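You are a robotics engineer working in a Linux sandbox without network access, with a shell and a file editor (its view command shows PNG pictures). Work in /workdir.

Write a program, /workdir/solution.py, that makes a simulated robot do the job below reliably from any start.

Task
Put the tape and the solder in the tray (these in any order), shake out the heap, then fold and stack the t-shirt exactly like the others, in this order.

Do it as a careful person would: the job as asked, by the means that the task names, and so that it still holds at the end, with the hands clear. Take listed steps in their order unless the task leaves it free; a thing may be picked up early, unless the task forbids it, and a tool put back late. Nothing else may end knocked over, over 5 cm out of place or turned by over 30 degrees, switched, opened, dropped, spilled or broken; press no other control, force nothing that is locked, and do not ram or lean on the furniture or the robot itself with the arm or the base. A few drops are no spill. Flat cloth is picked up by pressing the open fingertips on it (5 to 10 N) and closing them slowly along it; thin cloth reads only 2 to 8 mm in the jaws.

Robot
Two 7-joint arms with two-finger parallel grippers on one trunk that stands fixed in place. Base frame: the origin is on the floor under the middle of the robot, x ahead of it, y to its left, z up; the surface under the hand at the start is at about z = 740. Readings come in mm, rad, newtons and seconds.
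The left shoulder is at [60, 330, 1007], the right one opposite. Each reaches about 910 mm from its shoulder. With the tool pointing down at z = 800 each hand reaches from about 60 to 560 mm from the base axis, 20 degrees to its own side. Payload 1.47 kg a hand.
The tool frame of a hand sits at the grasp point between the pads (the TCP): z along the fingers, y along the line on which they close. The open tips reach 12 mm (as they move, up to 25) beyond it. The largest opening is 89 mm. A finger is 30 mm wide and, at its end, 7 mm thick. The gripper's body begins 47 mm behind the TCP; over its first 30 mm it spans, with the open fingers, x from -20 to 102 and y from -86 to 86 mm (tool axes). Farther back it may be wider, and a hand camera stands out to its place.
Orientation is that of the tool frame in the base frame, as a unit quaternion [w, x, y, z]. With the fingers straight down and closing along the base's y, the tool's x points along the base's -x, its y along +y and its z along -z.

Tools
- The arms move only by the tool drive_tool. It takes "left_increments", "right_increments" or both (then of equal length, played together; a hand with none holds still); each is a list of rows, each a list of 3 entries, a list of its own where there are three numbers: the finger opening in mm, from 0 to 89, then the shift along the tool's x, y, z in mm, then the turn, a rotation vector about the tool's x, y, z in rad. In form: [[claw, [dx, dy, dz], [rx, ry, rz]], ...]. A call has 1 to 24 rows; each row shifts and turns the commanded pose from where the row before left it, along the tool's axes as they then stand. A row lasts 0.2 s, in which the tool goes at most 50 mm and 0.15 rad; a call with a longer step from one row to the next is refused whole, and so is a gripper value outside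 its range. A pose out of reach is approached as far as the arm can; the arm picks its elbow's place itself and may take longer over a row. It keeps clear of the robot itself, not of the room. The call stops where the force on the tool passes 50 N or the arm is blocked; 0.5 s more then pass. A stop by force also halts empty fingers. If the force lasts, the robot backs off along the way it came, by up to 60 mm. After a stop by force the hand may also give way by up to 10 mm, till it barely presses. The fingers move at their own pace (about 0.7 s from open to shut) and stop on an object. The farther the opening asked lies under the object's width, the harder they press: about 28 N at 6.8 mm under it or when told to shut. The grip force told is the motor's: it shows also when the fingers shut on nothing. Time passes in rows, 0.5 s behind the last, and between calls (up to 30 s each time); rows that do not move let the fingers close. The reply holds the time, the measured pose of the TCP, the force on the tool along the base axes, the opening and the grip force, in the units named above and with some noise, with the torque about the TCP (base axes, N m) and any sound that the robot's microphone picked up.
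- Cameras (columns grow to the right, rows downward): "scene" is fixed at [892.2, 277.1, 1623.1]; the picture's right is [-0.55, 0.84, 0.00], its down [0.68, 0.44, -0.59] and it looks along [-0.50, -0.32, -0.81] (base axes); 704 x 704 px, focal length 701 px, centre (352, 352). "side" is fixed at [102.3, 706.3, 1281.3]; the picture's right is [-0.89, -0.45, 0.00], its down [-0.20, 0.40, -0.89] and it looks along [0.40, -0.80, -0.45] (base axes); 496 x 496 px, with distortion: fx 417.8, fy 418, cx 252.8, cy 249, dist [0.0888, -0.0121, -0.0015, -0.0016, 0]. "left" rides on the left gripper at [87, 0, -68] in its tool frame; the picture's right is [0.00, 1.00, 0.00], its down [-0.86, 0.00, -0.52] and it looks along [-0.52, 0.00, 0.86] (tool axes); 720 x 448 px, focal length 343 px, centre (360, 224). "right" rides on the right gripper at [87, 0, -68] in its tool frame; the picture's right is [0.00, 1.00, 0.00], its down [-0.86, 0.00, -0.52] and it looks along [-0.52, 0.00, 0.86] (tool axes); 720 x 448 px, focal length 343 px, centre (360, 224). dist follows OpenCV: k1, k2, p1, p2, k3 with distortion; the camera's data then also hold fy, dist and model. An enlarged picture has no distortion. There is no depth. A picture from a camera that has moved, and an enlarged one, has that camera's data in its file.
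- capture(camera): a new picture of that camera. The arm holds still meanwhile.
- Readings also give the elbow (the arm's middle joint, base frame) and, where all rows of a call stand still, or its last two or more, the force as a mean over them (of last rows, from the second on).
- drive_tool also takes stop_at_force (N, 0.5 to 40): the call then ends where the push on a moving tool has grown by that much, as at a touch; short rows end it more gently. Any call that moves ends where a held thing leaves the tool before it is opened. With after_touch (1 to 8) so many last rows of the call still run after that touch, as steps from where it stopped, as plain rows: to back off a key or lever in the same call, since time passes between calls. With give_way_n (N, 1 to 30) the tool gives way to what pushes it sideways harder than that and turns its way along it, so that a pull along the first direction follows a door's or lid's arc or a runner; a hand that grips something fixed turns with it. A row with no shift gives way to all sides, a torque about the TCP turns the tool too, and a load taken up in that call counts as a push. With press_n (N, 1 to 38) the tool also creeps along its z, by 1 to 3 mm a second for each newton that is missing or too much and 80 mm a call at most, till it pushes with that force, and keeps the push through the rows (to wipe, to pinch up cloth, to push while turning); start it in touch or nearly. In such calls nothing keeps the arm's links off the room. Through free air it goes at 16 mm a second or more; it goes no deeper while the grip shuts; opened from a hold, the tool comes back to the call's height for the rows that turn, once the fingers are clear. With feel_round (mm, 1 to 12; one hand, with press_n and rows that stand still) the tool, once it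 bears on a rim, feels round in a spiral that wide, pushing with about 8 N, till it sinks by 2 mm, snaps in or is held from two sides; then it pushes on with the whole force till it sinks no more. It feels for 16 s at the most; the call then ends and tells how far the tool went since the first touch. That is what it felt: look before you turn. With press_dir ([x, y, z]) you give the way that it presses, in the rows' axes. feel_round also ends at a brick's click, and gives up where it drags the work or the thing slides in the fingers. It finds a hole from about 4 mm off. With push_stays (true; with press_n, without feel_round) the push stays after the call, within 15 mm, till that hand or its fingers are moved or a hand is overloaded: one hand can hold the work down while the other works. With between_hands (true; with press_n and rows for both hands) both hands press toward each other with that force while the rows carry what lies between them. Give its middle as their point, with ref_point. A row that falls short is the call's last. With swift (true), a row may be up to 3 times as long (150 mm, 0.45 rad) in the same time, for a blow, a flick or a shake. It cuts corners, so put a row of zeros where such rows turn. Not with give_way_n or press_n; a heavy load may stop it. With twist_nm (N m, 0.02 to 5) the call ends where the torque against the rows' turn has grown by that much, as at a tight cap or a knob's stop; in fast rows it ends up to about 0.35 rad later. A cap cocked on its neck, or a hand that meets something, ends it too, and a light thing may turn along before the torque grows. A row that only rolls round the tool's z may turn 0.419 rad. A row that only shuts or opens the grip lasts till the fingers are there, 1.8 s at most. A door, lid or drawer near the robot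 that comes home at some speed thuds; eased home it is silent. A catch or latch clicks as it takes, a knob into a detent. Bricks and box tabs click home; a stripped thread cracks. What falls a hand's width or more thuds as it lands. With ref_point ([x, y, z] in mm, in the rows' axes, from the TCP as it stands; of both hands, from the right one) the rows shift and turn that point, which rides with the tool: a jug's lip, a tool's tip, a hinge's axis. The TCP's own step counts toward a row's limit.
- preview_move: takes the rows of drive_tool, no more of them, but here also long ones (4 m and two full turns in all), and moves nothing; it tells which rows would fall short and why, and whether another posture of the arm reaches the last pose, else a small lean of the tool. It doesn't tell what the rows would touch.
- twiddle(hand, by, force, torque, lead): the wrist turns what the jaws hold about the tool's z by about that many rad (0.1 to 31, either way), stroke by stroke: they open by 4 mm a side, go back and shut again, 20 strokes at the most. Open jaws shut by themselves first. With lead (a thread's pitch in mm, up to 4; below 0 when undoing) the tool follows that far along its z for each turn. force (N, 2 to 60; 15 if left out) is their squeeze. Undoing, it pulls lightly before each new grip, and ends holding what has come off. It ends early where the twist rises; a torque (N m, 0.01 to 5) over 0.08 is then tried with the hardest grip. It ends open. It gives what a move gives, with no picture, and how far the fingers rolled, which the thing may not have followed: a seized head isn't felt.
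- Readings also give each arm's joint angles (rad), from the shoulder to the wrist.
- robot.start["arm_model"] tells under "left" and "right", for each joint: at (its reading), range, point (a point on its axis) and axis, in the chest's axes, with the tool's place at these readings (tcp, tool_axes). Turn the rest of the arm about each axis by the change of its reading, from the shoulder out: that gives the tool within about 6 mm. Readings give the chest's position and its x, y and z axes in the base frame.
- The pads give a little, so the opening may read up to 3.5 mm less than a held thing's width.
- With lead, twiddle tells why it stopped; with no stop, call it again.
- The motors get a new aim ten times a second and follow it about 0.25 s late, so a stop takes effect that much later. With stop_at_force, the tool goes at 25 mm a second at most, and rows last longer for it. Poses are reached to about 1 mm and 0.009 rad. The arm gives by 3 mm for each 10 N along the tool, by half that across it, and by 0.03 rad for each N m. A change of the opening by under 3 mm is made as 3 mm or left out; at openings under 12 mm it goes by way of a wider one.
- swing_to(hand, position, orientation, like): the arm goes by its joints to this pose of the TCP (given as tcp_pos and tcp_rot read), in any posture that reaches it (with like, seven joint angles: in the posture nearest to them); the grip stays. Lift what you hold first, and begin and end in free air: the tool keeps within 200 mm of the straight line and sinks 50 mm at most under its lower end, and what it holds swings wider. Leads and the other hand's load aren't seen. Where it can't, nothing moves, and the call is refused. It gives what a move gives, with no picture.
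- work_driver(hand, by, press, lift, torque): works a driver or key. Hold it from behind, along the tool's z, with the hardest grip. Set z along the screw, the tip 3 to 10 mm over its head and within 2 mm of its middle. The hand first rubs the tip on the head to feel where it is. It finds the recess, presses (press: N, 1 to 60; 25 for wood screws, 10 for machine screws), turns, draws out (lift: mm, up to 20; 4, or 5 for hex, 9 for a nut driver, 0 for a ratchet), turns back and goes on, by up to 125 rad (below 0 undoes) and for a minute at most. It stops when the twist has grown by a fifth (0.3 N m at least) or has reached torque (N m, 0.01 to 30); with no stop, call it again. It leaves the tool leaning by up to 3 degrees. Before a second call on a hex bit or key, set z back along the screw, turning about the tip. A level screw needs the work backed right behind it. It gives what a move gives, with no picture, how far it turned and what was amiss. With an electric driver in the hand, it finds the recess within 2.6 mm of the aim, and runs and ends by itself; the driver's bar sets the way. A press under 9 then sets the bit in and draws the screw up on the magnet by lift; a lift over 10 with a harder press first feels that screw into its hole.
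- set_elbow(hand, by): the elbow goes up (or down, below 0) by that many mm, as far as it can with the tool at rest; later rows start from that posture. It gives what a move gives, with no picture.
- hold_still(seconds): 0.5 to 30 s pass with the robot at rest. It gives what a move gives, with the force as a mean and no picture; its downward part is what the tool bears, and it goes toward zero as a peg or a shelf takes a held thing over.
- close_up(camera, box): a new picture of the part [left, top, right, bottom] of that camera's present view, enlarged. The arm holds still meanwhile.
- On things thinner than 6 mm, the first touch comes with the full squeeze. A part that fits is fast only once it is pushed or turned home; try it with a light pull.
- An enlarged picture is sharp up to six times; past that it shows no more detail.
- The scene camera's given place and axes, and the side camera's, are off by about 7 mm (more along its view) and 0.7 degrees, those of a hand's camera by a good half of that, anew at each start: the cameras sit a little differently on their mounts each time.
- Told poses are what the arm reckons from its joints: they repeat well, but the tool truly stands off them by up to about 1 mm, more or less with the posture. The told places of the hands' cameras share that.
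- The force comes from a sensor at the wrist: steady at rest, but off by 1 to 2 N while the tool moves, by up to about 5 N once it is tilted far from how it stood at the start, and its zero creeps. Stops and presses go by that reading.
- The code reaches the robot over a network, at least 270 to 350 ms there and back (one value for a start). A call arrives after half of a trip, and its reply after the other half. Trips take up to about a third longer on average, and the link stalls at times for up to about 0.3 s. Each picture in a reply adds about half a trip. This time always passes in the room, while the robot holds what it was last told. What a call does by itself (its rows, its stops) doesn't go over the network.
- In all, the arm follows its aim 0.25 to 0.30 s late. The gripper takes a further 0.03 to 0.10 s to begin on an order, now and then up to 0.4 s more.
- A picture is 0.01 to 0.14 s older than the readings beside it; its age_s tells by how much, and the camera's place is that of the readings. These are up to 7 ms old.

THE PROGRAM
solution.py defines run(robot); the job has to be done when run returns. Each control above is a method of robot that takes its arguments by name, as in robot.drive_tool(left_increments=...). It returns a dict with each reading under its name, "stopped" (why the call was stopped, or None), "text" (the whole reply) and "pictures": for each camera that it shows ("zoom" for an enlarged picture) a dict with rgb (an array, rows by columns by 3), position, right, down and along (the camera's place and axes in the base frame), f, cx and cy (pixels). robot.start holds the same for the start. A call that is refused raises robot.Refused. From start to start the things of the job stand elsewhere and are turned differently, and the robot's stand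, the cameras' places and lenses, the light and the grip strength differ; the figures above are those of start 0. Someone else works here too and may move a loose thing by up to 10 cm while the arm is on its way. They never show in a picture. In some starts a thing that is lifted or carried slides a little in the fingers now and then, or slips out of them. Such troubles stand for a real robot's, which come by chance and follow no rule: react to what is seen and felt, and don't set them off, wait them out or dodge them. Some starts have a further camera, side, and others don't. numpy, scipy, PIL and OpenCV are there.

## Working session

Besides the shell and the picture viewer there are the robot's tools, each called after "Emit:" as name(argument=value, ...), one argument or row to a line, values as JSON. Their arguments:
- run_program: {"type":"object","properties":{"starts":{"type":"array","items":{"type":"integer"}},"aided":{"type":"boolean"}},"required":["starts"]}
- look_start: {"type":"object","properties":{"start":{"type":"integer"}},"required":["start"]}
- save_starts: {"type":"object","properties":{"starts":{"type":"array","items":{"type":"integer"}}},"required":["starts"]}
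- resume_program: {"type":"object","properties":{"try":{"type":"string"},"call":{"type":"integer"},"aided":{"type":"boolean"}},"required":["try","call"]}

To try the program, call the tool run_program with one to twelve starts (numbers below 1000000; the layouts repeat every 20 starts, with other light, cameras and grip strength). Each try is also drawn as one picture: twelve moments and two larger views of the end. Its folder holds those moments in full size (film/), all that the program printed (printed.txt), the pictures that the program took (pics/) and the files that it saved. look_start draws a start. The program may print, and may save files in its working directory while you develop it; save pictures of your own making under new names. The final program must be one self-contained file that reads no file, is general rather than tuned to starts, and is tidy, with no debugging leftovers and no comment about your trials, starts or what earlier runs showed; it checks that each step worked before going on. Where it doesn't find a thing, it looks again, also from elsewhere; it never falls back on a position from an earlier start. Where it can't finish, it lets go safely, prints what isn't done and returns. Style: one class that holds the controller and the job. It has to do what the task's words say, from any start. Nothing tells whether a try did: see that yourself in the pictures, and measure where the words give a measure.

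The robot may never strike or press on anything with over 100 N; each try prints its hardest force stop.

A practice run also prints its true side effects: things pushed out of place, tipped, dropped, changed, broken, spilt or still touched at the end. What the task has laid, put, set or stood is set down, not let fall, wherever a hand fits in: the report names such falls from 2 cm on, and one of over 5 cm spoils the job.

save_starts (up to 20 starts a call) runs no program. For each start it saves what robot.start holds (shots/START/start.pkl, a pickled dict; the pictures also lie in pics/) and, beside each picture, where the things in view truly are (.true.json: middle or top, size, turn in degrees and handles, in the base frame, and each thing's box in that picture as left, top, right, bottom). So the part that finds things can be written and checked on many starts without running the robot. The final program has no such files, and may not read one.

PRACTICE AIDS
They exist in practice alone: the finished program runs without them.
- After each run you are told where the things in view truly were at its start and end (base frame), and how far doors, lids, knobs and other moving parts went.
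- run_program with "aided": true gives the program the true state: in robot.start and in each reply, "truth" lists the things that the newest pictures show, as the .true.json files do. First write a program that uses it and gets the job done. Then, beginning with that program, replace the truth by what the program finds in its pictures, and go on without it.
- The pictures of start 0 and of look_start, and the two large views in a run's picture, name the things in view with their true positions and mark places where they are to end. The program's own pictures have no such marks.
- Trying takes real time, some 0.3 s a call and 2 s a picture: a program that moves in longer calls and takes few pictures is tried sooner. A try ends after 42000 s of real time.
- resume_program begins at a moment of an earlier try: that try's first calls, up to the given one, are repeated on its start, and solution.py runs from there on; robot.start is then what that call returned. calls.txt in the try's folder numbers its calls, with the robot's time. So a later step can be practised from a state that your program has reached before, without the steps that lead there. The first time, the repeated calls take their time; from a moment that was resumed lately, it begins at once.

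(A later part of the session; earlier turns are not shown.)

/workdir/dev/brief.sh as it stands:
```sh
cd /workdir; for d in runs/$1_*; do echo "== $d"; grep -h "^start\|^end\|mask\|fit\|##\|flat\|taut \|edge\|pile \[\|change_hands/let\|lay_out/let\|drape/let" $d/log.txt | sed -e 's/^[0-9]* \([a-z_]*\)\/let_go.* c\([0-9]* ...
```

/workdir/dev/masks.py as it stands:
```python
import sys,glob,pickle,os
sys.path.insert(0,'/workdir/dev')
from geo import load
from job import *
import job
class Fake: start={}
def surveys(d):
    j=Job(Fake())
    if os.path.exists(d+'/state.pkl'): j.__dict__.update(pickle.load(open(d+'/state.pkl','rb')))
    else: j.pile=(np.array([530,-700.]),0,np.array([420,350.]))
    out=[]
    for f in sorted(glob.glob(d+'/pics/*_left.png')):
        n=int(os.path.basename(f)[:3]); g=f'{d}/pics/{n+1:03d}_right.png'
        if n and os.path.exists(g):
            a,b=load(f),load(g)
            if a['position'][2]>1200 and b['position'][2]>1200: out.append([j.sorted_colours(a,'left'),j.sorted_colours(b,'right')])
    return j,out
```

Emit:
run_program(
  starts=[0,1,2,3,4,6,7,8,12,14,16,19],
  aided=true,
)

```text
start 0: the program ran to its end; ended at 765 s after 313 calls; force stops 0; side effects: shirt pile was pushed out of place; picture: runs/033_start0/film.png
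truly, at the start (base frame, mm): tape middle [350.0, -37.0, 749.0], turned -94.0 degrees; tray top [410.0, 95.0, 744.0], turned -107.0 degrees; solder middle [403.0, -437.0, 752.0], turned 97.0 degrees; red t-shirt middle [641.0, -240.0, 793.0], its own corners (two of the hem, then the upper outer ends) [[736.0, -268.0, 742.0], [687.0, -249.0, 741.0], [739.0, -159.0, 753.0], [719.0, -193.0, 744.0]], the middle of its top edge [617.0, -242.0, 833.0], 12% lying open; tray middle [410.0, 95.0, 753.0], turned -107.0 degrees
truly, at the end (base frame, mm): tape middle [424.0, 121.0, 753.0], turned -95.0 degrees; tray top [411.0, 97.0, 744.0], turned -107.0 degrees; solder middle [418.0, 61.0, 756.0], turned 98.0 degrees; red t-shirt middle [384.0, -63.0, 755.0], its own corners (two of the hem, then the upper outer ends) [[298.0, -5.0, 800.0], [309.0, -125.0, 797.0], [302.0, -77.0, 753.0], [284.0, -45.0, 755.0]], the middle of its top edge [285.0, -91.0, 666.0], 20% lying open; tray middle [411.0, 97.0, 753.0], turned -107.0 degrees
shirt: stopped in row 2 (right hand): the held thing left the tool; the commanded pose is now the measured one
Not done: the pile was not found
Not done: the pile was not found
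tray: the fingers met something

start 1: the program ran to its end; ended at 432 s after 203 calls; force stops 0; side effects: none; picture: runs/033_start1/film.png
truly, at the start (base frame, mm): tape middle [370.0, -86.0, 749.0], turned -104.0 degrees; tray top [475.0, 119.0, 744.0], turned -115.0 degrees; solder middle [386.0, -460.0, 752.0], turned 97.0 degrees; red t-shirt middle [641.0, -240.0, 793.0], its own corners (two of the hem, then the upper outer ends) [[736.0, -268.0, 742.0], [687.0, -249.0, 741.0], [739.0, -159.0, 753.0], [719.0, -193.0, 744.0]], the middle of its top edge [617.0, -242.0, 833.0], 12% lying open; tray middle [475.0, 119.0, 753.0], turned -115.0 degrees
truly, at the end (base frame, mm): tape middle [492.0, 148.0, 753.0], turned -97.0 degrees; tray top [476.0, 123.0, 744.0], turned -115.0 degrees; solder middle [477.0, 90.0, 756.0], turned 97.0 degrees; red t-shirt middle [528.0, -678.0, 793.0], its own corners (two of the hem, then the upper outer ends) [[666.0, -606.0, 784.0], [646.0, -812.0, 781.0], [619.0, -727.0, 794.0], [610.0, -604.0, 804.0]], the middle of its top edge [703.0, -645.0, 781.0], 30% lying open; tray middle [476.0, 123.0, 753.0], turned -115.0 degrees; folded red t-shirt middle [554.0, -680.0, 769.0], turned -86.0 degrees
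tape: the grip is empty
overhang [-0.96172005 20.77214961 11.09624403 23.27239051]

start 2: the program ran to its end; ended at 486 s after 219 calls; force stops 0; side effects: none; picture: runs/033_start2/film.png
truly, at the start (base frame, mm): tape middle [349.0, -92.0, 749.0], turned -103.0 degrees; tray top [475.0, 88.0, 744.0], turned -73.0 degrees; solder middle [385.0, -419.0, 752.0], turned 61.0 degrees; red t-shirt middle [646.0, -241.0, 779.0], its own corners (two of the hem, then the upper outer ends) [[774.0, -246.0, 742.0], [634.0, -275.0, 741.0], [749.0, -133.0, 742.0], [731.0, -308.0, 741.0]], the middle of its top edge [512.0, -209.0, 744.0], 13% lying open; tray middle [475.0, 88.0, 753.0], turned -73.0 degrees
truly, at the end (base frame, mm): tape middle [468.0, 113.0, 753.0], turned -102.0 degrees; tray top [474.0, 86.0, 744.0], turned -72.0 degrees; solder middle [499.0, 66.0, 756.0], turned 57.0 degrees; red t-shirt middle [529.0, -661.0, 798.0], its own corners (two of the hem, then the upper outer ends) [[632.0, -527.0, 788.0], [643.0, -763.0, 784.0], [565.0, -760.0, 788.0], [620.0, -591.0, 800.0]], the middle of its top edge [679.0, -639.0, 781.0], 28% lying open; tray middle [474.0, 86.0, 753.0], turned -72.0 degrees; folded red t-shirt middle [539.0, -664.0, 769.0], turned -89.0 degrees
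overhang [11.0069145   5.65453135 -3.56826387  8.51776013]
tray: the fingers met something

start 3: the program ran to its end; ended at 363 s after 180 calls; force stops 0; side effects: shirt pile was pushed out of place; picture: runs/033_start3/film.png
truly, at the start (base frame, mm): tape middle [376.0, -89.0, 749.0], turned -97.0 degrees; tray top [442.0, 77.0, 744.0], turned -104.0 degrees; solder middle [362.0, -452.0, 752.0], turned 119.0 degrees; red t-shirt middle [641.0, -241.0, 793.0], its own corners (two of the hem, then the upper outer ends) [[736.0, -268.0, 742.0], [687.0, -249.0, 741.0], [739.0, -159.0, 753.0], [719.0, -193.0, 744.0]], the middle of its top edge [617.0, -242.0, 833.0], 12% lying open; tray middle [442.0, 77.0, 753.0], turned -104.0 degrees
truly, at the end (base frame, mm): tape middle [445.0, 101.0, 753.0], turned -96.0 degrees; tray top [439.0, 78.0, 744.0], turned -104.0 degrees; solder middle [444.0, 41.0, 756.0], turned 120.0 degrees; red t-shirt middle [340.0, -87.0, 741.0], its own corners (two of the hem, then the upper outer ends) [[251.0, -47.0, 677.0], [237.0, -132.0, 724.0], [266.0, -133.0, 746.0], [270.0, -26.0, 685.0]], the middle of its top edge [282.0, -126.0, 611.0], 19% lying open; tray middle [439.0, 78.0, 753.0], turned -104.0 degrees
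shirt: stopped in row 2 (right hand): the held thing left the tool; the commanded pose is now the measured one
Not done: the pile was not found
Not done: the pile was not found

start 4: the program ran to its end; ended at 461 s after 210 calls; force stops 0; side effects: odds tray was pushed out of place; picture: runs/033_start4/film.png
truly, at the start (base frame, mm): tape middle [354.0, -44.0, 749.0], turned -87.0 degrees; tray top [465.0, 98.0, 744.0], turned -80.0 degrees; solder middle [350.0, -426.0, 752.0], turned 119.0 degrees; red t-shirt middle [646.0, -241.0, 779.0], its own corners (two of the hem, then the upper outer ends) [[774.0, -246.0, 742.0], [634.0, -275.0, 741.0], [749.0, -133.0, 742.0], [731.0, -308.0, 741.0]], the middle of its top edge [512.0, -209.0, 744.0], 13% lying open; tray middle [465.0, 98.0, 753.0], turned -80.0 degrees
truly, at the end (base frame, mm): tape middle [734.0, 342.0, 753.0], turned -104.0 degrees; tray top [733.0, 316.0, 744.0], turned -96.0 degrees; solder middle [745.0, 287.0, 756.0], turned 102.0 degrees; red t-shirt middle [479.0, -655.0, 793.0], its own corners (two of the hem, then the upper outer ends) [[568.0, -582.0, 782.0], [588.0, -745.0, 785.0], [579.0, -681.0, 792.0], [576.0, -610.0, 798.0]], the middle of its top edge [679.0, -639.0, 773.0], 29% lying open; tray middle [733.0, 316.0, 753.0], turned -96.0 degrees; folded red t-shirt middle [487.0, -662.0, 769.0], turned -88.0 degrees
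overhang [22.  8.  0.  0.]
tray: the left hand fell short
tray: the left hand fell short
Not done: the left hand fell short

start 6: the program ran to its end; ended at 470 s after 225 calls; force stops 0; side effects: odds tray was pushed out of place; picture: runs/033_start6/film.png
truly, at the start (base frame, mm): tape middle [348.0, -52.0, 749.0], turned -59.0 degrees; tray top [418.0, 139.0, 744.0], turned -67.0 degrees; solder middle [367.0, -414.0, 752.0], turned 96.0 degrees; red t-shirt middle [646.0, -219.0, 779.0], its own corners (two of the hem, then the upper outer ends) [[518.0, -214.0, 742.0], [658.0, -184.0, 741.0], [543.0, -326.0, 742.0], [561.0, -151.0, 741.0]], the middle of its top edge [781.0, -251.0, 744.0], 13% lying open; tray middle [418.0, 139.0, 753.0], turned -67.0 degrees
truly, at the end (base frame, mm): tape middle [742.0, 340.0, 753.0], turned -88.0 degrees; tray top [737.0, 316.0, 744.0], turned -96.0 degrees; solder middle [750.0, 282.0, 756.0], turned 68.0 degrees; red t-shirt middle [518.0, -679.0, 793.0], its own corners (two of the hem, then the upper outer ends) [[606.0, -568.0, 786.0], [630.0, -732.0, 783.0], [629.0, -777.0, 795.0], [608.0, -582.0, 795.0]], the middle of its top edge [706.0, -665.0, 782.0], 31% lying open; tray middle [737.0, 316.0, 753.0], turned -96.0 degrees; folded red t-shirt middle [520.0, -669.0, 769.0], turned -77.0 degrees
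overhang [17.40860624  9.32083847 -1.19684176 30.93651103]
tray: the left hand fell short
tray: the left hand fell short
tray: the left hand fell short
tray: the left hand fell short
tray: the left hand fell short
tray: the left hand fell short
tray: the left hand fell short
Not done: the tray could not be moved

start 7: the program ran to its end; ended at 417 s after 191 calls; force stops 0; side effects: none; picture: runs/033_start7/film.png
truly, at the start (base frame, mm): tape middle [380.0, -46.0, 749.0], turned -57.0 degrees; tray top [406.0, 91.0, 744.0], turned -99.0 degrees; solder middle [405.0, -417.0, 752.0], turned 90.0 degrees; red t-shirt middle [651.0, -219.0, 793.0], its own corners (two of the hem, then the upper outer ends) [[556.0, -192.0, 742.0], [605.0, -211.0, 741.0], [553.0, -301.0, 753.0], [573.0, -267.0, 744.0]], the middle of its top edge [675.0, -218.0, 833.0], 12% lying open; tray middle [406.0, 91.0, 753.0], turned -99.0 degrees
truly, at the end (base frame, mm): tape middle [406.0, 112.0, 753.0], turned -56.0 degrees; tray top [403.0, 88.0, 744.0], turned -99.0 degrees; solder middle [413.0, 56.0, 756.0], turned 91.0 degrees; red t-shirt middle [525.0, -686.0, 793.0], its own corners (two of the hem, then the upper outer ends) [[624.0, -597.0, 781.0], [643.0, -775.0, 791.0], [650.0, -781.0, 790.0], [615.0, -631.0, 791.0]], the middle of its top edge [722.0, -645.0, 781.0], 31% lying open; tray middle [403.0, 88.0, 753.0], turned -99.0 degrees; folded red t-shirt middle [545.0, -689.0, 769.0], turned -82.0 degrees
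overhang [19.08014089 20.48800552  8.1563697   7.4282218 ]

start 8: the program ran to its end; ended at 465 s after 222 calls; force stops 0; side effects: none; picture: runs/033_start8/film.png
truly, at the start (base frame, mm): tape middle [365.0, -44.0, 749.0], turned -76.0 degrees; tray top [404.0, 90.0, 744.0], turned -80.0 degrees; solder middle [379.0, -450.0, 752.0], turned 110.0 degrees; red t-shirt middle [646.0, -219.0, 779.0], its own corners (two of the hem, then the upper outer ends) [[518.0, -214.0, 742.0], [658.0, -184.0, 741.0], [543.0, -326.0, 742.0], [561.0, -151.0, 741.0]], the middle of its top edge [781.0, -251.0, 744.0], 13% lying open; tray middle [404.0, 90.0, 753.0], turned -80.0 degrees
truly, at the end (base frame, mm): tape middle [404.0, 124.0, 753.0], turned -78.0 degrees; tray top [406.0, 100.0, 744.0], turned -80.0 degrees; solder middle [426.0, 70.0, 756.0], turned 110.0 degrees; red t-shirt middle [504.0, -672.0, 792.0], its own corners (two of the hem, then the upper outer ends) [[617.0, -596.0, 787.0], [620.0, -771.0, 791.0], [599.0, -707.0, 789.0], [611.0, -625.0, 797.0]], the middle of its top edge [699.0, -683.0, 781.0], 31% lying open; tray middle [406.0, 100.0, 753.0], turned -80.0 degrees; folded red t-shirt middle [517.0, -664.0, 769.0], turned -89.0 degrees
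shaking out: the right hand holds no cloth
overhang [13.69565723  9.24367154  6.07439708 26.97631908]
tray: the fingers met something
tray: the fingers met something
tray: the fingers met something

start 12: the program ran to its end; ended at 434 s after 206 calls; force stops 0; side effects: none; picture: runs/033_start12/film.png
truly, at the start (base frame, mm): tape middle [346.0, -86.0, 749.0], turned -107.0 degrees; tray top [454.0, 84.0, 744.0], turned -73.0 degrees; solder middle [373.0, -408.0, 752.0], turned 71.0 degrees; red t-shirt middle [651.0, -219.0, 793.0], its own corners (two of the hem, then the upper outer ends) [[556.0, -192.0, 742.0], [605.0, -211.0, 741.0], [553.0, -301.0, 753.0], [573.0, -267.0, 744.0]], the middle of its top edge [675.0, -218.0, 833.0], 12% lying open; tray middle [454.0, 84.0, 753.0], turned -73.0 degrees
truly, at the end (base frame, mm): tape middle [446.0, 106.0, 753.0], turned -107.0 degrees; tray top [451.0, 83.0, 744.0], turned -72.0 degrees; solder middle [476.0, 59.0, 756.0], turned 82.0 degrees; red t-shirt middle [520.0, -709.0, 793.0], its own corners (two of the hem, then the upper outer ends) [[633.0, -656.0, 785.0], [612.0, -828.0, 788.0], [640.0, -775.0, 792.0], [608.0, -653.0, 801.0]], the middle of its top edge [709.0, -669.0, 779.0], 31% lying open; tray middle [451.0, 83.0, 753.0], turned -72.0 degrees; folded red t-shirt middle [524.0, -707.0, 769.0], turned -85.0 degrees
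solder: stopped in row 5 (right hand): the held thing left the tool; the commanded pose is now the measured one
overhang [19.09012374  9.21754243 -2.84355706 24.1541548 ]

start 14: the program ran to its end; ended at 194 s after 112 calls; force stops 0; side effects: none; picture: runs/033_start14/film.png
truly, at the start (base frame, mm): tape middle [339.0, -41.0, 749.0], turned -100.0 degrees; tray top [472.0, 78.0, 744.0], turned -112.0 degrees; solder middle [402.0, -423.0, 752.0], turned 103.0 degrees; red t-shirt middle [651.0, -219.0, 793.0], its own corners (two of the hem, then the upper outer ends) [[556.0, -192.0, 742.0], [605.0, -210.0, 741.0], [553.0, -300.0, 753.0], [573.0, -267.0, 744.0]], the middle of its top edge [675.0, -217.0, 833.0], 12% lying open; tray middle [472.0, 78.0, 753.0], turned -112.0 degrees
truly, at the end (base frame, mm): tape middle [467.0, 73.0, 753.0], turned -99.0 degrees; tray top [472.0, 78.0, 744.0], turned -112.0 degrees; solder middle [420.0, -43.0, 752.0], turned 125.0 degrees; red t-shirt middle [651.0, -219.0, 793.0], its own corners (two of the hem, then the upper outer ends) [[556.0, -192.0, 742.0], [605.0, -210.0, 741.0], [553.0, -300.0, 753.0], [573.0, -267.0, 744.0]], the middle of its top edge [675.0, -217.0, 833.0], 12% lying open; tray middle [472.0, 78.0, 753.0], turned -112.0 degrees
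solder: stopped in row 11 (right hand): the held thing left the tool; the commanded pose is now the measured one
Not done: the solder is not in the tray

start 16: the program ran to its end; ended at 459 s after 221 calls; force stops 0; side effects: shirt pile was pushed out of place; picture: runs/033_start16/film.png
truly, at the start (base frame, mm): tape middle [385.0, -33.0, 749.0], turned -117.0 degrees; tray top [449.0, 113.0, 744.0], turned -115.0 degrees; solder middle [398.0, -406.0, 752.0], turned 119.0 degrees; red t-shirt middle [646.0, -241.0, 779.0], its own corners (two of the hem, then the upper outer ends) [[774.0, -246.0, 742.0], [634.0, -275.0, 741.0], [749.0, -133.0, 742.0], [731.0, -308.0, 741.0]], the middle of its top edge [512.0, -209.0, 744.0], 13% lying open; tray middle [449.0, 113.0, 753.0], turned -115.0 degrees
truly, at the end (base frame, mm): tape middle [465.0, 138.0, 753.0], turned -119.0 degrees; tray top [452.0, 115.0, 744.0], turned -114.0 degrees; solder middle [452.0, 80.0, 756.0], turned 120.0 degrees; red t-shirt middle [401.0, -53.0, 755.0], its own corners (two of the hem, then the upper outer ends) [[361.0, 34.0, 808.0], [281.0, -88.0, 754.0], [438.0, -172.0, 766.0], [308.0, -20.0, 757.0]], the middle of its top edge [276.0, -65.0, 684.0], 24% lying open; tray middle [452.0, 115.0, 753.0], turned -114.0 degrees
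solder: the grip is empty
shirt: stopped in row 2 (right hand): the held thing left the tool; the commanded pose is now the measured one
Not done: the pile was not found
Not done: the pile was not found
tray: the fingers met something

start 19: the program ran to its end; ended at 459 s after 222 calls; force stops 0; side effects: none; picture: runs/033_start19/film.png
truly, at the start (base frame, mm): tape middle [365.0, -100.0, 749.0], turned -71.0 degrees; tray top [437.0, 100.0, 744.0], turned -79.0 degrees; solder middle [356.0, -467.0, 752.0], turned 112.0 degrees; red t-shirt middle [651.0, -219.0, 793.0], its own corners (two of the hem, then the upper outer ends) [[556.0, -192.0, 742.0], [605.0, -210.0, 741.0], [553.0, -300.0, 753.0], [573.0, -267.0, 744.0]], the middle of its top edge [675.0, -217.0, 833.0], 12% lying open; tray middle [437.0, 100.0, 753.0], turned -79.0 degrees
truly, at the end (base frame, mm): tape middle [434.0, 126.0, 753.0], turned -66.0 degrees; tray top [439.0, 103.0, 744.0], turned -79.0 degrees; solder middle [460.0, 73.0, 756.0], turned 94.0 degrees; red t-shirt middle [520.0, -716.0, 793.0], its own corners (two of the hem, then the upper outer ends) [[641.0, -604.0, 792.0], [636.0, -828.0, 787.0], [640.0, -820.0, 788.0], [599.0, -656.0, 794.0]], the middle of its top edge [701.0, -667.0, 781.0], 30% lying open; tray middle [439.0, 103.0, 753.0], turned -79.0 degrees; folded red t-shirt middle [538.0, -720.0, 769.0], turned -86.0 degrees
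tape: stopped in row 5 (right hand): the held thing left the tool; the commanded pose is now the measured one
solder: stopped in row 11 (right hand): the held thing left the tool; the commanded pose is now the measured one
overhang [15.208252   20.75742077  6.34871387 15.03226799]
tray: the fingers met something
```

```bash
cd /workdir; bash dev/brief.sh 033 70
```

```text
== runs/033_start0
start 11:32:31; pile [521,-696] 6.4 [357,282] [([522,-691,769],None)]; mask 1 41584 L0; fit [770,-225,2,0,0] 0.247; mask 2 77752 L0; taut 738; mask 3 113080 L0; fit [802,-130,356,0,0] 0.621; mask 4 50276 L0; taut 422; mask 5 129540 L0; fit [568,-119,148,360,2] 0.687; mask 6 95244 L4148; taut 719; mask 7 189256 L2532; fit [805,-80,325,34,10] 0.931; mask 8 94244 L24; taut 735; mask 9 216336 L0; fit [681,-129,129,227,91] 0.936; mask 10 100032 L0; taut 728; mask 11 195624 L0; fit [755,-160,210,152,40] 0.929; mask 12 93988 L0; taut 603; mask 13 180328 L0; fit [779,-87,122,239,27] 0.866; taut 670;>lay_out@436; mask 14 274128 L6528; taut 459;>drape@470; mask 15 318812 L6792; flat [552.7,-7.4,88.2,0.0,900.0]; mask 16 90092 L0; taut 689; mask 17 203044 L6552; fit [749,-98,124,236,67] 0.91;>change_hands@548; taut 680;>lay_out@575; mask 18 249712 L12; taut 462;>drape@605; mask 19 322260 L4; flat [560.0,-24.4,90.5,0.0,900.0]; mask 20 234152 L136; edge 1 [104,117,122]; mask 21 158324 L124; edge -1 [120,135,142]; mask 22 77628 L36; pile [521,-696] 6.5 [357,282] [([522,-691,769],None)];## shirt: stopped in row 2 (right hand): the held thing left the tool;;## Not done: the pile was not found;## Not done: the pile was not found;## tray: the fingers met something;end 12:59:54;
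== runs/033_start1
start 11:32:45;## tape: the grip is empty; pile [541,-684] 2.3 [357,281] [([544,-685,769],None)]; mask 1 41044 L0; fit [533,-227,3,180,0] 0.242; mask 2 86336 L0; taut 718; mask 3 227736 L0; fit [671,-120,128,226,106] 0.941; taut 642;>lay_out@200; mask 4 232808 L0; taut 472;>drape@235; mask 5 316016 L0; flat [556.4,-19.4,93.4,0.0,900.0]; mask 6 244540 L0; edge 1 [129,139,142]; mask 7 173036 L0; edge -1 [125,135,144]; mask 8 82656 L0; pile [540,-685] 2.1 [355,281] [([544,-685,769],None)]; pile [485,-385] 3.0 [356,281] [([487,-384,769],None)]; mask 9 82760 L0;## overhang [-0.96172005 20.77214961 11.09624403 23.27239051]; pile [477,-388] 4.5 [367,325] [([487,-384,769],None)]; pile [529,-621] 5.2 [367,325] [([538,-617,769],None)]; pile [544,-685] 5.9 [367,326] [([554,-680,769],None)];end 12:17:14;
== runs/033_start12
start 11:32:44;## solder: stopped in row 5 (right hand): the held thing left the tool; pile [547,-713] 2.6 [361,285] [([543,-713,769],None)]; mask 1 49068 L0; fit [691,-339,104,180,0] 0.292; mask 2 92152 L0; taut 747; mask 3 228996 L0; fit [719,-129,132,228,98] 0.962; taut 703;>lay_out@210; mask 4 260576 L0; taut 450;>drape@239; mask 5 314268 L76; flat [554.3,-22.0,90.2,0.0,900.0]; mask 6 236240 L80; edge 1 [119,127,132]; mask 7 169920 L0; edge -1 [131,144,161]; mask 8 83628 L0; pile [546,-713] 3.4 [360,286] [([543,-713,769],None)]; pile [484,-398] 3.2 [361,284] [([480,-398,769],None)]; mask 9 83596 L0;## overhang [19.09012374 9.21754243 -2.84355706 24.1541548 ]; pile [497,-407] 1.5 [380,312] [([480,-398,769],None)]; pile [527,-656] 2.5 [379,312] [([511,-646,769],None)]; pile [540,-716] 2.5 [377,312] [([524,-707,769],None)];end 12:17:00;
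== runs/033_start14
start 11:32:30;## solder: stopped in row 11 (right hand): the held thing left the too;## Not done: the solder is not in the tray;end 11:34:51;
== runs/033_start16
start 11:32:32;## solder: the grip is empty; pile [505,-729] 3.2 [358,282] [([505,-729,769],None)]; mask 1 43644 L476; fit [684,-111,74,360,0] 0.258; mask 2 46256 L0; taut 436; mask 3 138508 L0; fit [549,-114,240,251,11] 0.701; mask 4 120336 L0; taut 744; mask 5 219064 L5932; fit [719,-118,127,233,85] 0.958;>change_hands@239; taut 600;>lay_out@267; mask 6 226372 L2360; taut 459;>drape@297; mask 7 320560 L20; flat [564.0,-24.5,89.9,0.0,900.0]; mask 8 238768 L56; edge 1 [118,125,133]; mask 9 172564 L4; edge -1 [125,145,162]; mask 10 86292 L60; pile [504,-730] 3.5 [356,282] [([505,-729,769],None)];## shirt: stopped in row 2 (right hand): the held thing left the tool;;## Not done: the pile was not found;## Not done: the pile was not found;## tray: the fingers met something;end 12:25:13;
== runs/033_start19
start 11:32:45;## tape: stopped in row 5 (right hand): the held thing left the tool; ;## solder: stopped in row 11 (right hand): the held thing left the too; pile [535,-727] 2.3 [354,281] [([537,-726,769],None)]; mask 1 47220 L0; fit [672,-337,98,180,-1] 0.281; mask 2 104076 L0; taut 750; mask 3 227396 L0; fit [696,-135,133,225,95] 0.95; taut 681;>lay_out@228; mask 4 252236 L0; taut 459;>drape@257; mask 5 318152 L48; flat [552.1,-32.4,92.8,0.0,900.0]; mask 6 237160 L56; edge 1 [119,125,128]; mask 7 166992 L60; edge -1 [125,140,148]; mask 8 80324 L220; pile [533,-726] 2.3 [356,280] [([537,-726,769],None)]; pile [483,-389] 1.8 [354,279] [([487,-386,769],None)]; mask 9 80552 L284;## overhang [15.208252 20.75742077 6.34871387 15.03226799]; pile [487,-387] 2.4 [376,316] [([487,-386,769],None)]; pile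 [524,-656] 3.9 [375,319] [([524,-657,769],None)]; pile [537,-720] 5.7 [376,316] [([538,-720,769],None)];## tray: the fingers met something;end 12:18:58;
== runs/033_start2
start 11:32:46; pile [549,-668] -0.4 [359,282] [([547,-666,769],None)]; mask 1 44012 L528; fit [648,-360,98,180,0] 0.263; mask 2 37468 L0; taut 393; mask 3 121040 L476; fit [567,-121,237,256,17] 0.639; mask 4 120304 L0; taut 766; mask 5 217528 L6688; fit [710,-129,130,230,85] 0.954;>change_hands@218; taut 621;>lay_out@247; mask 6 223888 L4460; taut 463;>drape@281; mask 7 323812 L0; flat [572.4,-24.0,86.8,0.0,900.0]; mask 8 243492 L60; edge 1 [103,123,135]; mask 9 175896 L36; edge -1 [134,142,162]; mask 10 93080 L12; pile [549,-668] 0.0 [358,280] [([547,-666,769],None)]; pile [481,-382] -0.4 [359,282] [([481,-379,769],None)]; mask 11 93064 L12;## overhang [11.0069145 5.65453135 -3.56826387 8.51776013]; pile [489,-384] 0.0 [366,296] [([481,-379,769],None)]; pile [531,-604] 2.5 [368,298] [([522,-600,769],None)]; pile [548,-669] 2.5 [368,298] [([539,-664,769],None)];## tray: the fingers met something;end 12:29:50;
== runs/033_start3
start 11:32:32; pile [533,-702] -3.7 [355,281] [([536,-704,769],None)]; mask 1 40824 L0; fit [750,-229,1,360,0] 0.242; mask 2 77912 L0; taut 708; mask 3 224944 L0; fit [678,-133,128,227,99] 0.952; taut 679;>lay_out@181; mask 4 247892 L0; taut 460;>drape@215; mask 5 318184 L104; flat [553.0,-23.5,90.6,0.0,900.0]; mask 6 246764 L268; edge 1 [133,143,146]; mask 7 173272 L188; edge -1 [125,133,140]; mask 8 88932 L140; pile [533,-703] -3.7 [355,281] [([536,-704,769],None)];## shirt: stopped in row 2 (right hand): the held thing left the tool;;## Not done: the pile was not found;## Not done: the pile was not found;end 12:09:52;
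== runs/033_start4
start 11:32:32; pile [501,-671] 1.1 [362,286] [([500,-671,769],None)]; mask 1 44936 L608; fit [684,-107,74,0,1] 0.268; mask 2 37768 L0; taut 389; mask 3 115376 L1032; fit [778,-318,140,180,1] 0.614; mask 4 87140 L0; taut 747; mask 5 215760 L4988; fit [719,-136,131,230,81] 0.96;>change_hands@220; taut 573;>lay_out@245; mask 6 213540 L3280; taut 451;>drape@278; mask 7 314724 L0; flat [562.2,-2.5,88.2,0.0,900.0]; mask 8 237588 L0; edge 1 [116,124,127]; mask 9 158312 L0; edge -1 [119,123,129]; mask 10 78816 L0; pile [501,-672] 0.5 [362,285] [([500,-671,769],None)]; pile [485,-365] 0.0 [362,286] [([483,-363,769],None)]; mask 11 79088 L0;## overhang [22. 8. 0. 0.]; pile [496,-361] 0.0 [384,298] [([483,-363,769],None)]; pile [506,-596] 0.6 [388,297] [([491,-598,769],None)]; pile [500,-659] 0.6 [386,298] [([487,-662,769],None)];## tray: the left hand fell short;## tray: the left hand fell short;## Not done: the left hand fell short;end 12:27:57;
== runs/033_start6
start 11:32:32; pile [536,-671] 13.8 [356,282] [([537,-670,769],None)]; mask 1 46920 L424; fit [663,-105,84,0,-1] 0.279; mask 2 94224 L928; taut 716; mask 3 122380 L5088; fit [837,-105,173,180,0] 0.694; mask 4 80416 L0; taut 639; mask 5 215140 L0; fit [707,-117,130,229,95] 0.896; taut 630;>lay_out@229; mask 6 224888 L0; taut 425;>drape@260; mask 7 308292 L124; flat [559.4,1.7,87.1,0.0,900.0]; mask 8 234984 L88; edge 1 [112,133,138]; mask 9 178480 L28; edge -1 [126,155,173]; mask 10 89096 L0; pile [536,-671] 13.7 [357,280] [([537,-670,769],None)]; pile [481,-367] 4.2 [356,281] [([482,-367,769],None)]; mask 11 89000 L0;## overhang [17.40860624 9.32083847 -1.19684176 30.93651103]; pile [491,-373] 0.0 [370,318] [([482,-367,769],None)]; pile [519,-607] 9.0 [372,319] [([511,-604,769],None)]; pile [530,-673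] 8.9 [371,318] [([520,-669,769],None)];## tray: the left hand fell short;## tray: the left hand fell short;## tray: the left hand fell short;## tray: the left hand fell short;## tray: the left hand fell short;## tray: the left hand fell short;## tray: the left hand fell short;## Not done: the tray could not be moved;end 12:23:27;
== runs/033_start7
start 11:32:45; pile [546,-693] 6.2 [358,283] [([551,-691,769],None)]; mask 1 47604 L0; fit [696,-341,98,180,0] 0.285; mask 2 95820 L0; taut 753; mask 3 225220 L0; fit [705,-126,129,230,100] 0.959; taut 679;>lay_out@186; mask 4 259140 L0; taut 457;>drape@219; mask 5 313652 L4; flat [553.1,-27.1,91.5,0.0,900.0]; mask 6 232156 L8; edge 1 [110,125,130]; mask 7 165792 L0; edge -1 [132,141,145]; mask 8 83392 L0; pile [547,-694] 6.6 [358,283] [([551,-691,769],None)]; pile [478,-387] 5.6 [358,281] [([483,-386,769],None)]; mask 9 83244 L0;## overhang [19.08014089 20.48800552 8.1563697 7.4282218 ]; pile [482,-382] 4.7 [388,306] [([483,-386,769],None)]; pile [529,-619] 6.8 [386,306] [([530,-624,769],None)]; pile [543,-686] 8.1 [385,307] [([545,-689,769],None)];end 12:17:01;
== runs/033_start8
start 11:32:46; pile [526,-669] 0.0 [356,282] [([525,-668,769],None)]; mask 1 47196 L444; fit [655,-103,278,180,0] 0.28;## shaking out: the right hand holds no cloth; mask 2 47120 L420; fit [657,-110,87,0,1] 0.279; mask 3 82432 L2016; taut 750; mask 4 216124 L0; fit [731,-133,126,233,85] 0.942; taut 667;>lay_out@197; mask 5 263624 L0; taut 466;>drape@227; mask 6 315592 L328; flat [548.2,-14.2,87.8,0.0,900.0]; mask 7 245488 L196; edge 1 [125,139,146]; mask 8 175156 L92; edge -1 [132,143,146]; mask 9 84508 L188; pile [526,-669] 0.0 [356,282] [([525,-668,769],None)]; pile [481,-379] -1.1 [357,282] [([481,-377,769],None)]; mask 10 84432 L196;## overhang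 [13.69565723 9.24367154 6.07439708 26.97631908]; pile [480,-388] -2.6 [378,315] [([481,-377,769],None)]; pile [510,-610] -0.9 [373,315] [([508,-599,769],None)]; pile [519,-675] -1.6 [375,315] [([517,-664,769],None)];## tray: the fingers met something;## tray: the fingers met something;## tray: the fingers met something;end 12:18:21;
```

```bash
cd /workdir; python3 dev/dataset.py runs/033_* >/dev/null 2>&1 & cd /workdir; for s in 3 16 0; do echo == $s; grep -B7 -A6 "^## shirt: stopped" runs/033_start$s/log.txt | cut -c1-330; done; echo; grep -A4 "fetch_pile" runs/033_start7/log.txt | head -12 | cut -c1-330
```

```text
== 3
133 find_pile/find_pile 6 r2092(+2) c287.0  r[486,-702,1211] w88.8 F[0,0,0] q[-0.1,0.1,-0.8,1.5,0.5,1.3,-1.0] 
134 capture {'camera': 'right'} +1
   pile [533, -703] -3.7 [355, 281] [([536, -704, 769], None)]
135 do_shirt/fetch_pile 9 r2095(+2) c290.3  r[534,-703,809] w88.8 F[0,0,0] q[-0.2,0.7,-0.6,1.6,0.5,0.9,-0.9] 
136 do_shirt/fetch_pile 4 r2098(+3) c292.4 stopped in row 4 (right hand): the force on the tool changed by as much as was a r[535,-703,790] w88.8 F[0,0,1] q[-0.2,0.7,-0.6,1.6,0.5,0.9,-0.9] 
137 do_shirt/fetch_pile 15 r2106(+9) c296.4  r[480,-374,787] w89.9 F[2,-5,10] q[0.5,0.2,-0.6,2.4,0.2,0.5,-0.2] 
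138 do_shirt/fetch_pile 2 r2109(+2) c297.6 stopped in row 2 (right hand): the held thing left the tool; the commanded pose  r[477,-372,836] w88.8 F[1,0,0] q[0.5,0.1,-0.6,2.4,0.0,0.7,-0.1] 
## shirt: stopped in row 2 (right hand): the held thing left the tool; the commanded pose is now the measured one
139 do_shirt/set_down 1 r2110(+2) c300.1  l[439,151,1320] w40.0 F[0,0,-1] q[0.1,-0.5,0.3,1.7,0.0,1.2,0.2] 
140 do_shirt/set_down 1 r2111(+1) c301.1  r[476,-372,866] w40.0 F[0,0,0] q[0.5,-0.0,-0.6,2.4,-0.0,0.8,-0.0] 
141 find_pile/find_pile 6 r2114(+2) c304.3  r[488,-703,1210] w88.8 F[0,0,0] q[0.3,0.2,-1.3,1.4,0.7,1.4,-1.1] 
142 capture {'camera': 'right'} +1
143 find_pile/find_pile 2 r2115(+1) c306.2  r[412,-703,1280] w88.8 F[0,0,0] q[0.4,-0.1,-1.4,1.3,0.4,1.5,-0.9] 
144 capture {'camera': 'right'} +1
== 16
166 find_pile/find_pile 6 r3036(+2) c373.4  r[458,-729,1212] w88.9 F[-1,-1,1] q[-0.0,0.1,-1.1,1.4,0.6,1.4,-1.1] 
167 capture {'camera': 'right'} +1
   pile [504, -730] 3.5 [356, 282] [([505, -729, 769], None)]
168 do_shirt/fetch_pile 9 r3040(+3) c377.4  r[504,-733,809] w88.9 F[0,0,0] q[-0.1,0.8,-0.8,1.6,0.7,1.0,-1.2] 
169 do_shirt/fetch_pile 4 r3042(+2) c379.4 stopped in row 4 (right hand): the force on the tool changed by as much as was a r[505,-731,791] w88.9 F[0,-1,0] q[-0.1,0.8,-0.8,1.6,0.7,1.0,-1.2] 
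170 do_shirt/fetch_pile 15 r3050(+8) c383.3  r[481,-394,787] w90.0 F[2,-6,9] q[0.8,0.3,-0.9,2.4,0.4,0.6,-0.5] 
171 do_shirt/fetch_pile 2 r3052(+2) c384.6 stopped in row 2 (right hand): the held thing left the tool; the commanded pose  r[479,-392,836] w88.9 F[0,-1,0] q[0.9,0.1,-1.1,2.4,0.2,0.7,-0.3] 
## shirt: stopped in row 2 (right hand): the held thing left the tool; the commanded pose is now the measured one
172 do_shirt/set_down 1 r3054(+2) c386.4  l[440,149,1320] w40.0 F[0,-1,0] q[0.0,-0.5,0.3,1.7,0.0,1.2,0.2] 
173 do_shirt/set_down 1 r3055(+2) c388.8  r[479,-391,865] w40.0 F[0,-1,0] q[1.0,-0.0,-1.1,2.4,-0.0,0.8,-0.2] 
174 find_pile/find_pile 6 r3057(+1) c391.2  r[457,-730,1210] w88.9 F[0,0,0] q[1.0,-0.6,-1.4,1.4,-0.3,1.3,-0.5] 
175 capture {'camera': 'right'} +1
176 find_pile/find_pile 2 r3058(+1) c393.0  r[386,-729,1279] w88.9 F[0,0,0] q[0.8,-0.6,-1.3,1.3,-0.3,1.5,-0.6] 
177 capture {'camera': 'right'} +1
== 0
258 find_pile/find_pile 6 r5135(+2) c681.4  r[477,-696,1210] w88.7 F[0,0,-2] q[0.2,0.0,-1.1,1.5,0.5,1.3,-1.0] 
259 capture {'camera': 'right'} +1
   pile [521, -696] 6.5 [357, 282] [([522, -691, 769], None)]
260 do_shirt/fetch_pile 9 r5138(+2) c685.4  r[522,-699,810] w88.7 F[0,0,-1] q[-0.0,0.8,-0.8,1.7,0.7,1.0,-1.2] 
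261 do_shirt/fetch_pile 4 r5139(+2) c687.4 stopped in row 4 (right hand): the force on the tool changed by as much as was a r[522,-697,791] w88.7 F[0,0,0] q[-0.0,0.8,-0.8,1.7,0.7,1.0,-1.2] 
262 do_shirt/fetch_pile 15 r5146(+6) c691.2  r[480,-362,787] w90.4 F[1,-6,10] q[0.9,0.3,-0.9,2.4,0.4,0.6,-0.5] 
263 do_shirt/fetch_pile 2 r5147(+2) c692.6 stopped in row 2 (right hand): the held thing left the tool; the commanded pose  r[478,-359,840] w88.7 F[0,0,-1] q[1.0,0.1,-1.1,2.4,0.1,0.7,-0.2] 
## shirt: stopped in row 2 (right hand): the held thing left the tool; the commanded pose is now the measured one
264 do_shirt/set_down 1 r5148(+1) c693.7  l[442,148,1318] w40.1 F[0,0,0] q[-0.0,-0.5,0.4,1.7,0.1,1.3,0.2] 
265 do_shirt/set_down 1 r5149(+1) c695.3  r[478,-359,871] w40.1 F[0,0,-1] q[1.0,-0.1,-1.1,2.4,-0.1,0.8,-0.1] 
266 find_pile/find_pile 6 r5150(+1) c697.4  r[477,-696,1210] w88.7 F[1,1,-1] q[1.0,-0.6,-1.3,1.5,-0.3,1.3,-0.5] 
267 capture {'camera': 'right'} +1
268 find_pile/find_pile 2 r5152(+1) c699.4  r[401,-696,1280] w88.7 F[0,0,-2] q[0.8,-0.6,-1.2,1.4,-0.3,1.5,-0.5] 
269 capture {'camera': 'right'} +1

135 do_shirt/fetch_pile 9 r2141(+3) c300.0  r[548,-694,809] w88.8 F[0,0,0] q[0.1,0.9,-1.0,1.6,0.8,1.1,-1.2] 
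136 do_shirt/fetch_pile 4 r2143(+2) c302.0 stopped in row 4 (right hand): the force on the tool changed by as much as was a r[548,-694,791] w88.8 F[0,0,0] q[0.0,0.9,-0.9,1.6,0.8,1.1,-1.2] 
137 do_shirt/fetch_pile 14 r2150(+7) c305.7  r[477,-380,787] w90.0 F[1,-3,8] q[1.1,0.4,-1.2,2.4,0.7,0.7,-0.7] 
138 do_shirt/fetch_pile 2 r2152(+2) c307.0  r[474,-378,843] w88.8 F[0,0,0] q[1.4,0.3,-1.5,2.4,0.5,0.8,-0.6] 
139 find_pile/find_pile 5 r2155(+3) c309.7  r[436,-398,1208] w88.8 F[-1,0,0] q[2.0,0.8,-2.7,2.1,0.7,1.4,-0.7] 
140 capture {'camera': 'right'} +1
   pile [478, -387] 5.6 [358, 281] [([483, -386, 769], None)]
141 survey/survey 3 r2157(+2) c312.5  l[440,150,1291] w0.0 F[0,0,0] q[0.2,-0.5,0.2,1.9,-0.1,1.2,0.3] | r[440,-212,1290] w0.0 F[0,0,0] q[2.1,1.0,-2.6,1.8,0.8,1.5,-0.3] 
```

```bash
cd /workdir; for s in 4 6; do echo == $s; grep -B8 -A3 "^## tray: the left hand fell" runs/033_start$s/log.txt | head -24| cut -c1-420; done; for s in 8 2 19; do echo == $s; grep -B3 "^## tray: the fingers" runs/033_start$s/log.txt | grep -v "^##\|capture" | cut -c1-260; done
```

```text
== 4
194 attempt/slide_tray 3 r3308(+1) c439.3  l[893,261,776] w28.4 F[-1,-3,-1] q[0.4,1.3,-0.6,0.9,0.9,0.4,-0.4] 
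195 attempt/slide_tray 1 r3309(+1) c440.6  l[893,261,776] w2.7 F[-2,-2,0] q[0.4,1.3,-0.6,0.9,0.9,0.4,-0.4] 
196 attempt/slide_tray 7 r3312(+3) c442.8  l[692,254,775] w2.7 F[1,-2,2] q[0.5,0.7,-0.3,1.8,2.1,0.0,-1.9] 
197 attempt/slide_tray 3 r3314(+2) c444.6  l[635,261,843] w20.0 F[-1,-3,0] q[0.5,0.4,-0.2,2.0,2.1,-0.1,-1.9] 
198 capture {'camera': 'left'} +1
199 slide_tray/find_tray 3 r3315(+1) c447.2  l[672,295,961] w88.8 F[0,-2,0] q[-0.5,0.8,1.0,1.3,2.2,-0.9,-2.6] 
200 capture {'camera': 'left'} +0
201 attempt/slide_tray 5 r3317(+1) c450.0  l[678,275,901] w27.5 F[0,-1,-1] q[-0.1,1.2,1.0,0.5,2.1,-1.4,-2.9] ['left hand out of reach, approached as far as the arm can: row 3 (row 3: the arm is stretched; short by 30.0 mm and 0.122 rad)']
## tray: the left hand fell short
202 attempt/slide_tray 3 r3319(+1) c452.3  l[654,277,990] w19.7 F[0,-1,0] q[-0.1,1.1,1.3,0.5,1.9,-1.6,-2.8] 
203 capture {'camera': 'left'} +1
204 slide_tray/find_tray 2 r3320(+1) c454.3  l[674,295,958] w88.3 F[0,-2,-1] q[-0.5,0.8,1.0,1.3,2.2,-1.0,-2.6] 
205 capture {'camera': 'left'} +1
206 attempt/slide_tray 5 r3322(+1) c456.7  l[682,275,905] w28.4 F[0,-1,0] q[-0.1,1.2,1.0,0.5,2.1,-1.4,-2.9] ['left hand out of reach, approached as far as the arm can: row 2 (row 2: the arm is stretched; short by 4.0 mm and 0.017 rad)']
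## tray: the left hand fell short
207 attempt/slide_tray 3 r3323(+1) c458.9  l[656,278,992] w20.5 F[0,-1,-1] q[-0.1,1.1,1.2,0.4,2.0,-1.6,-2.9] 
208 capture {'camera': 'left'} +1
209 slide_tray/find_tray 2 r3325(+1) c460.8  l[662,282,984] w88.8 F[0,-2,0] q[0.1,1.2,1.1,0.1,2.0,-1.6,-3.1] ['left hand out of reach, approached as far as the arm can: row 1 (row 1: joint 7 at its end (1 is at the shoulder); short by 9.0 mm and 0.07 rad)']
== 6
186 attempt/slide_tray 4 r3013(+2) c417.4  l[890,267,775] w28.0 F[0,0,0] q[0.3,1.3,-0.5,0.9,1.0,0.4,-0.5] 
187 attempt/slide_tray 1 r3014(+2) c418.9  l[890,267,775] w2.8 F[1,0,0] q[0.3,1.3,-0.5,0.9,1.0,0.4,-0.5] 
188 attempt/slide_tray 7 r3018(+3) c421.1  l[693,257,775] w2.8 F[0,0,-1] q[0.5,0.7,-0.2,1.8,2.1,0.0,-1.9] 
189 attempt/slide_tray 3 r3019(+1) c423.0  l[635,262,845] w20.0 F[0,0,-1] q[0.5,0.4,-0.2,2.0,2.1,-0.1,-1.9] 
190 capture {'camera': 'left'} +1
191 slide_tray/find_tray 3 r3022(+2) c426.3  l[676,296,959] w88.8 F[0,0,-1] q[-0.5,0.8,1.1,1.3,2.2,-1.0,-2.6] 
192 capture {'camera': 'left'} +1
193 attempt/slide_tray 5 r3024(+2) c429.4  l[681,278,903] w27.6 F[0,0,-1] q[-0.1,1.3,1.4,0.5,1.8,-1.5,-2.8] ['left hand out of reach, approached as far as the arm can: row 3 (row 3: the arm is stretched; short by 31.0 mm and 0.14 rad)']
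## tray: the left hand fell short
194 attempt/slide_tray 3 r3025(+1) c431.1  l[662,279,970] w19.6 F[0,0,0] q[-0.1,1.2,1.6,0.5,1.6,-1.6,-2.8] ['left hand out of reach, approached as far as the arm can: row 3 (row 3: joint 6 at its end (1 is at the shoulder); short by 22.0 mm and 0.0 rad)']
195 capture {'camera': 'left'} +1
196 slide_tray/find_tray 2 r3027(+1) c433.5  l[676,295,959] w88.4 F[0,0,0] q[-0.6,1.2,1.6,1.4,1.6,-1.3,-2.4] 
197 capture {'camera': 'left'} +1
198 attempt/slide_tray 5 r3029(+1) c435.4  l[684,279,906] w28.4 F[0,0,-1] q[-0.1,1.3,1.5,0.5,1.7,-1.5,-2.9] ['left hand out of reach, approached as far as the arm can: row 2 (row 2: the arm is stretched; short by 4.0 mm and 0.017 rad)']
## tray: the left hand fell short
199 attempt/slide_tray 3 r3030(+1) c437.3  l[658,281,994] w20.4 F[0,0,-1] q[-0.2,1.2,1.6,0.6,1.7,-1.6,-2.8] 
200 capture {'camera': 'left'} +1
201 slide_tray/find_tray 2 r3032(+1) c439.3  l[676,295,958] w88.8 F[0,0,-1] q[-0.6,1.1,1.5,1.3,1.7,-1.3,-2.4] 
202 capture {'camera': 'left'} +1
203 attempt/slide_tray 5 r3034(+1) c441.6  l[680,277,900] w28.0 F[0,0,-1] q[-0.1,1.3,1.5,0.5,1.7,-1.5,-2.9] ['left hand out of reach, approached as far as the arm can: row 3 (row 3: the arm is stretched; short by 29.0 mm and 0.122 rad)']
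## tray: the left hand fell short
204 attempt/slide_tray 3 r3035(+1) c443.4  l[662,279,966] w20.0 F[0,0,-1] q[-0.1,1.2,1.6,0.5,1.7,-1.6,-2.8] ['left hand out of reach, approached as far as the arm can: row 3 (row 3: joint 6 at its end (1 is at the shoulder); short by 23.0 mm and 0.0 rad)']
205 capture {'camera': 'left'} +1
206 slide_tray/find_tray 2 r3036(+1) c445.5  l[675,295,960] w88.8 F[0,0,-1] q[-0.6,1.1,1.6,1.4,1.7,-1.3,-2.4] 
== 8
186 attempt/slide_tray 5 r2684(+2) c405.7  l[685,261,806] w27.6 F[0,0,0] q[0.5,0.8,-0.5,1.5,0.4,1.0,-0.2] 
187 attempt/slide_tray 4 r2686(+2) c407.7 stopped in row 3 (left hand): the force on the tool changed by as much as was as l[686,262,791] w27.6 F[1,0,0] q[0.5,0.8,-0.5,1.5,0.5,1.0,-0.2] 
--
194 attempt/slide_tray 5 r2695(+2) c418.7  l[693,257,805] w27.6 F[0,0,0] q[0.5,0.8,-0.5,1.4,0.4,1.0,-0.2] 
195 attempt/slide_tray 3 r2696(+1) c420.6 stopped in row 3 (left hand): the force on the tool changed by as much as was as l[693,258,791] w27.6 F[1,0,1] q[0.5,0.8,-0.5,1.4,0.4,1.0,-0.2] 
--
202 attempt/slide_tray 5 r2705(+1) c431.7  l[689,256,804] w27.6 F[0,0,0] q[0.5,0.8,-0.5,1.5,0.4,1.0,-0.2] 
203 attempt/slide_tray 3 r2706(+1) c433.6 stopped in row 3 (left hand): the force on the tool changed by as much as was as l[689,258,791] w27.6 F[1,0,1] q[0.5,0.8,-0.5,1.5,0.4,1.0,-0.2] 
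== 2
199 attempt/slide_tray 5 r3398(+1) c453.8  l[686,253,805] w28.3 F[0,0,0] q[0.0,0.7,0.1,1.5,-0.1,0.9,0.1] 
200 attempt/slide_tray 4 r3400(+1) c455.8 stopped in row 4 (left hand): the force on the tool changed by as much as was as l[687,252,791] w28.3 F[0,0,1] q[0.0,0.7,0.1,1.5,-0.1,0.9,0.1] 
== 19
202 attempt/slide_tray 5 r2743(+1) c426.7  l[688,259,805] w28.3 F[0,-1,0] q[0.4,0.8,-0.5,1.5,0.4,1.0,-0.2] 
203 attempt/slide_tray 3 r2745(+2) c428.6 stopped in row 3 (left hand): the force on the tool changed by as much as was as l[688,259,792] w28.3 F[-1,-1,1] q[0.4,0.8,-0.4,1.5,0.4,1.0,-0.2] 
```

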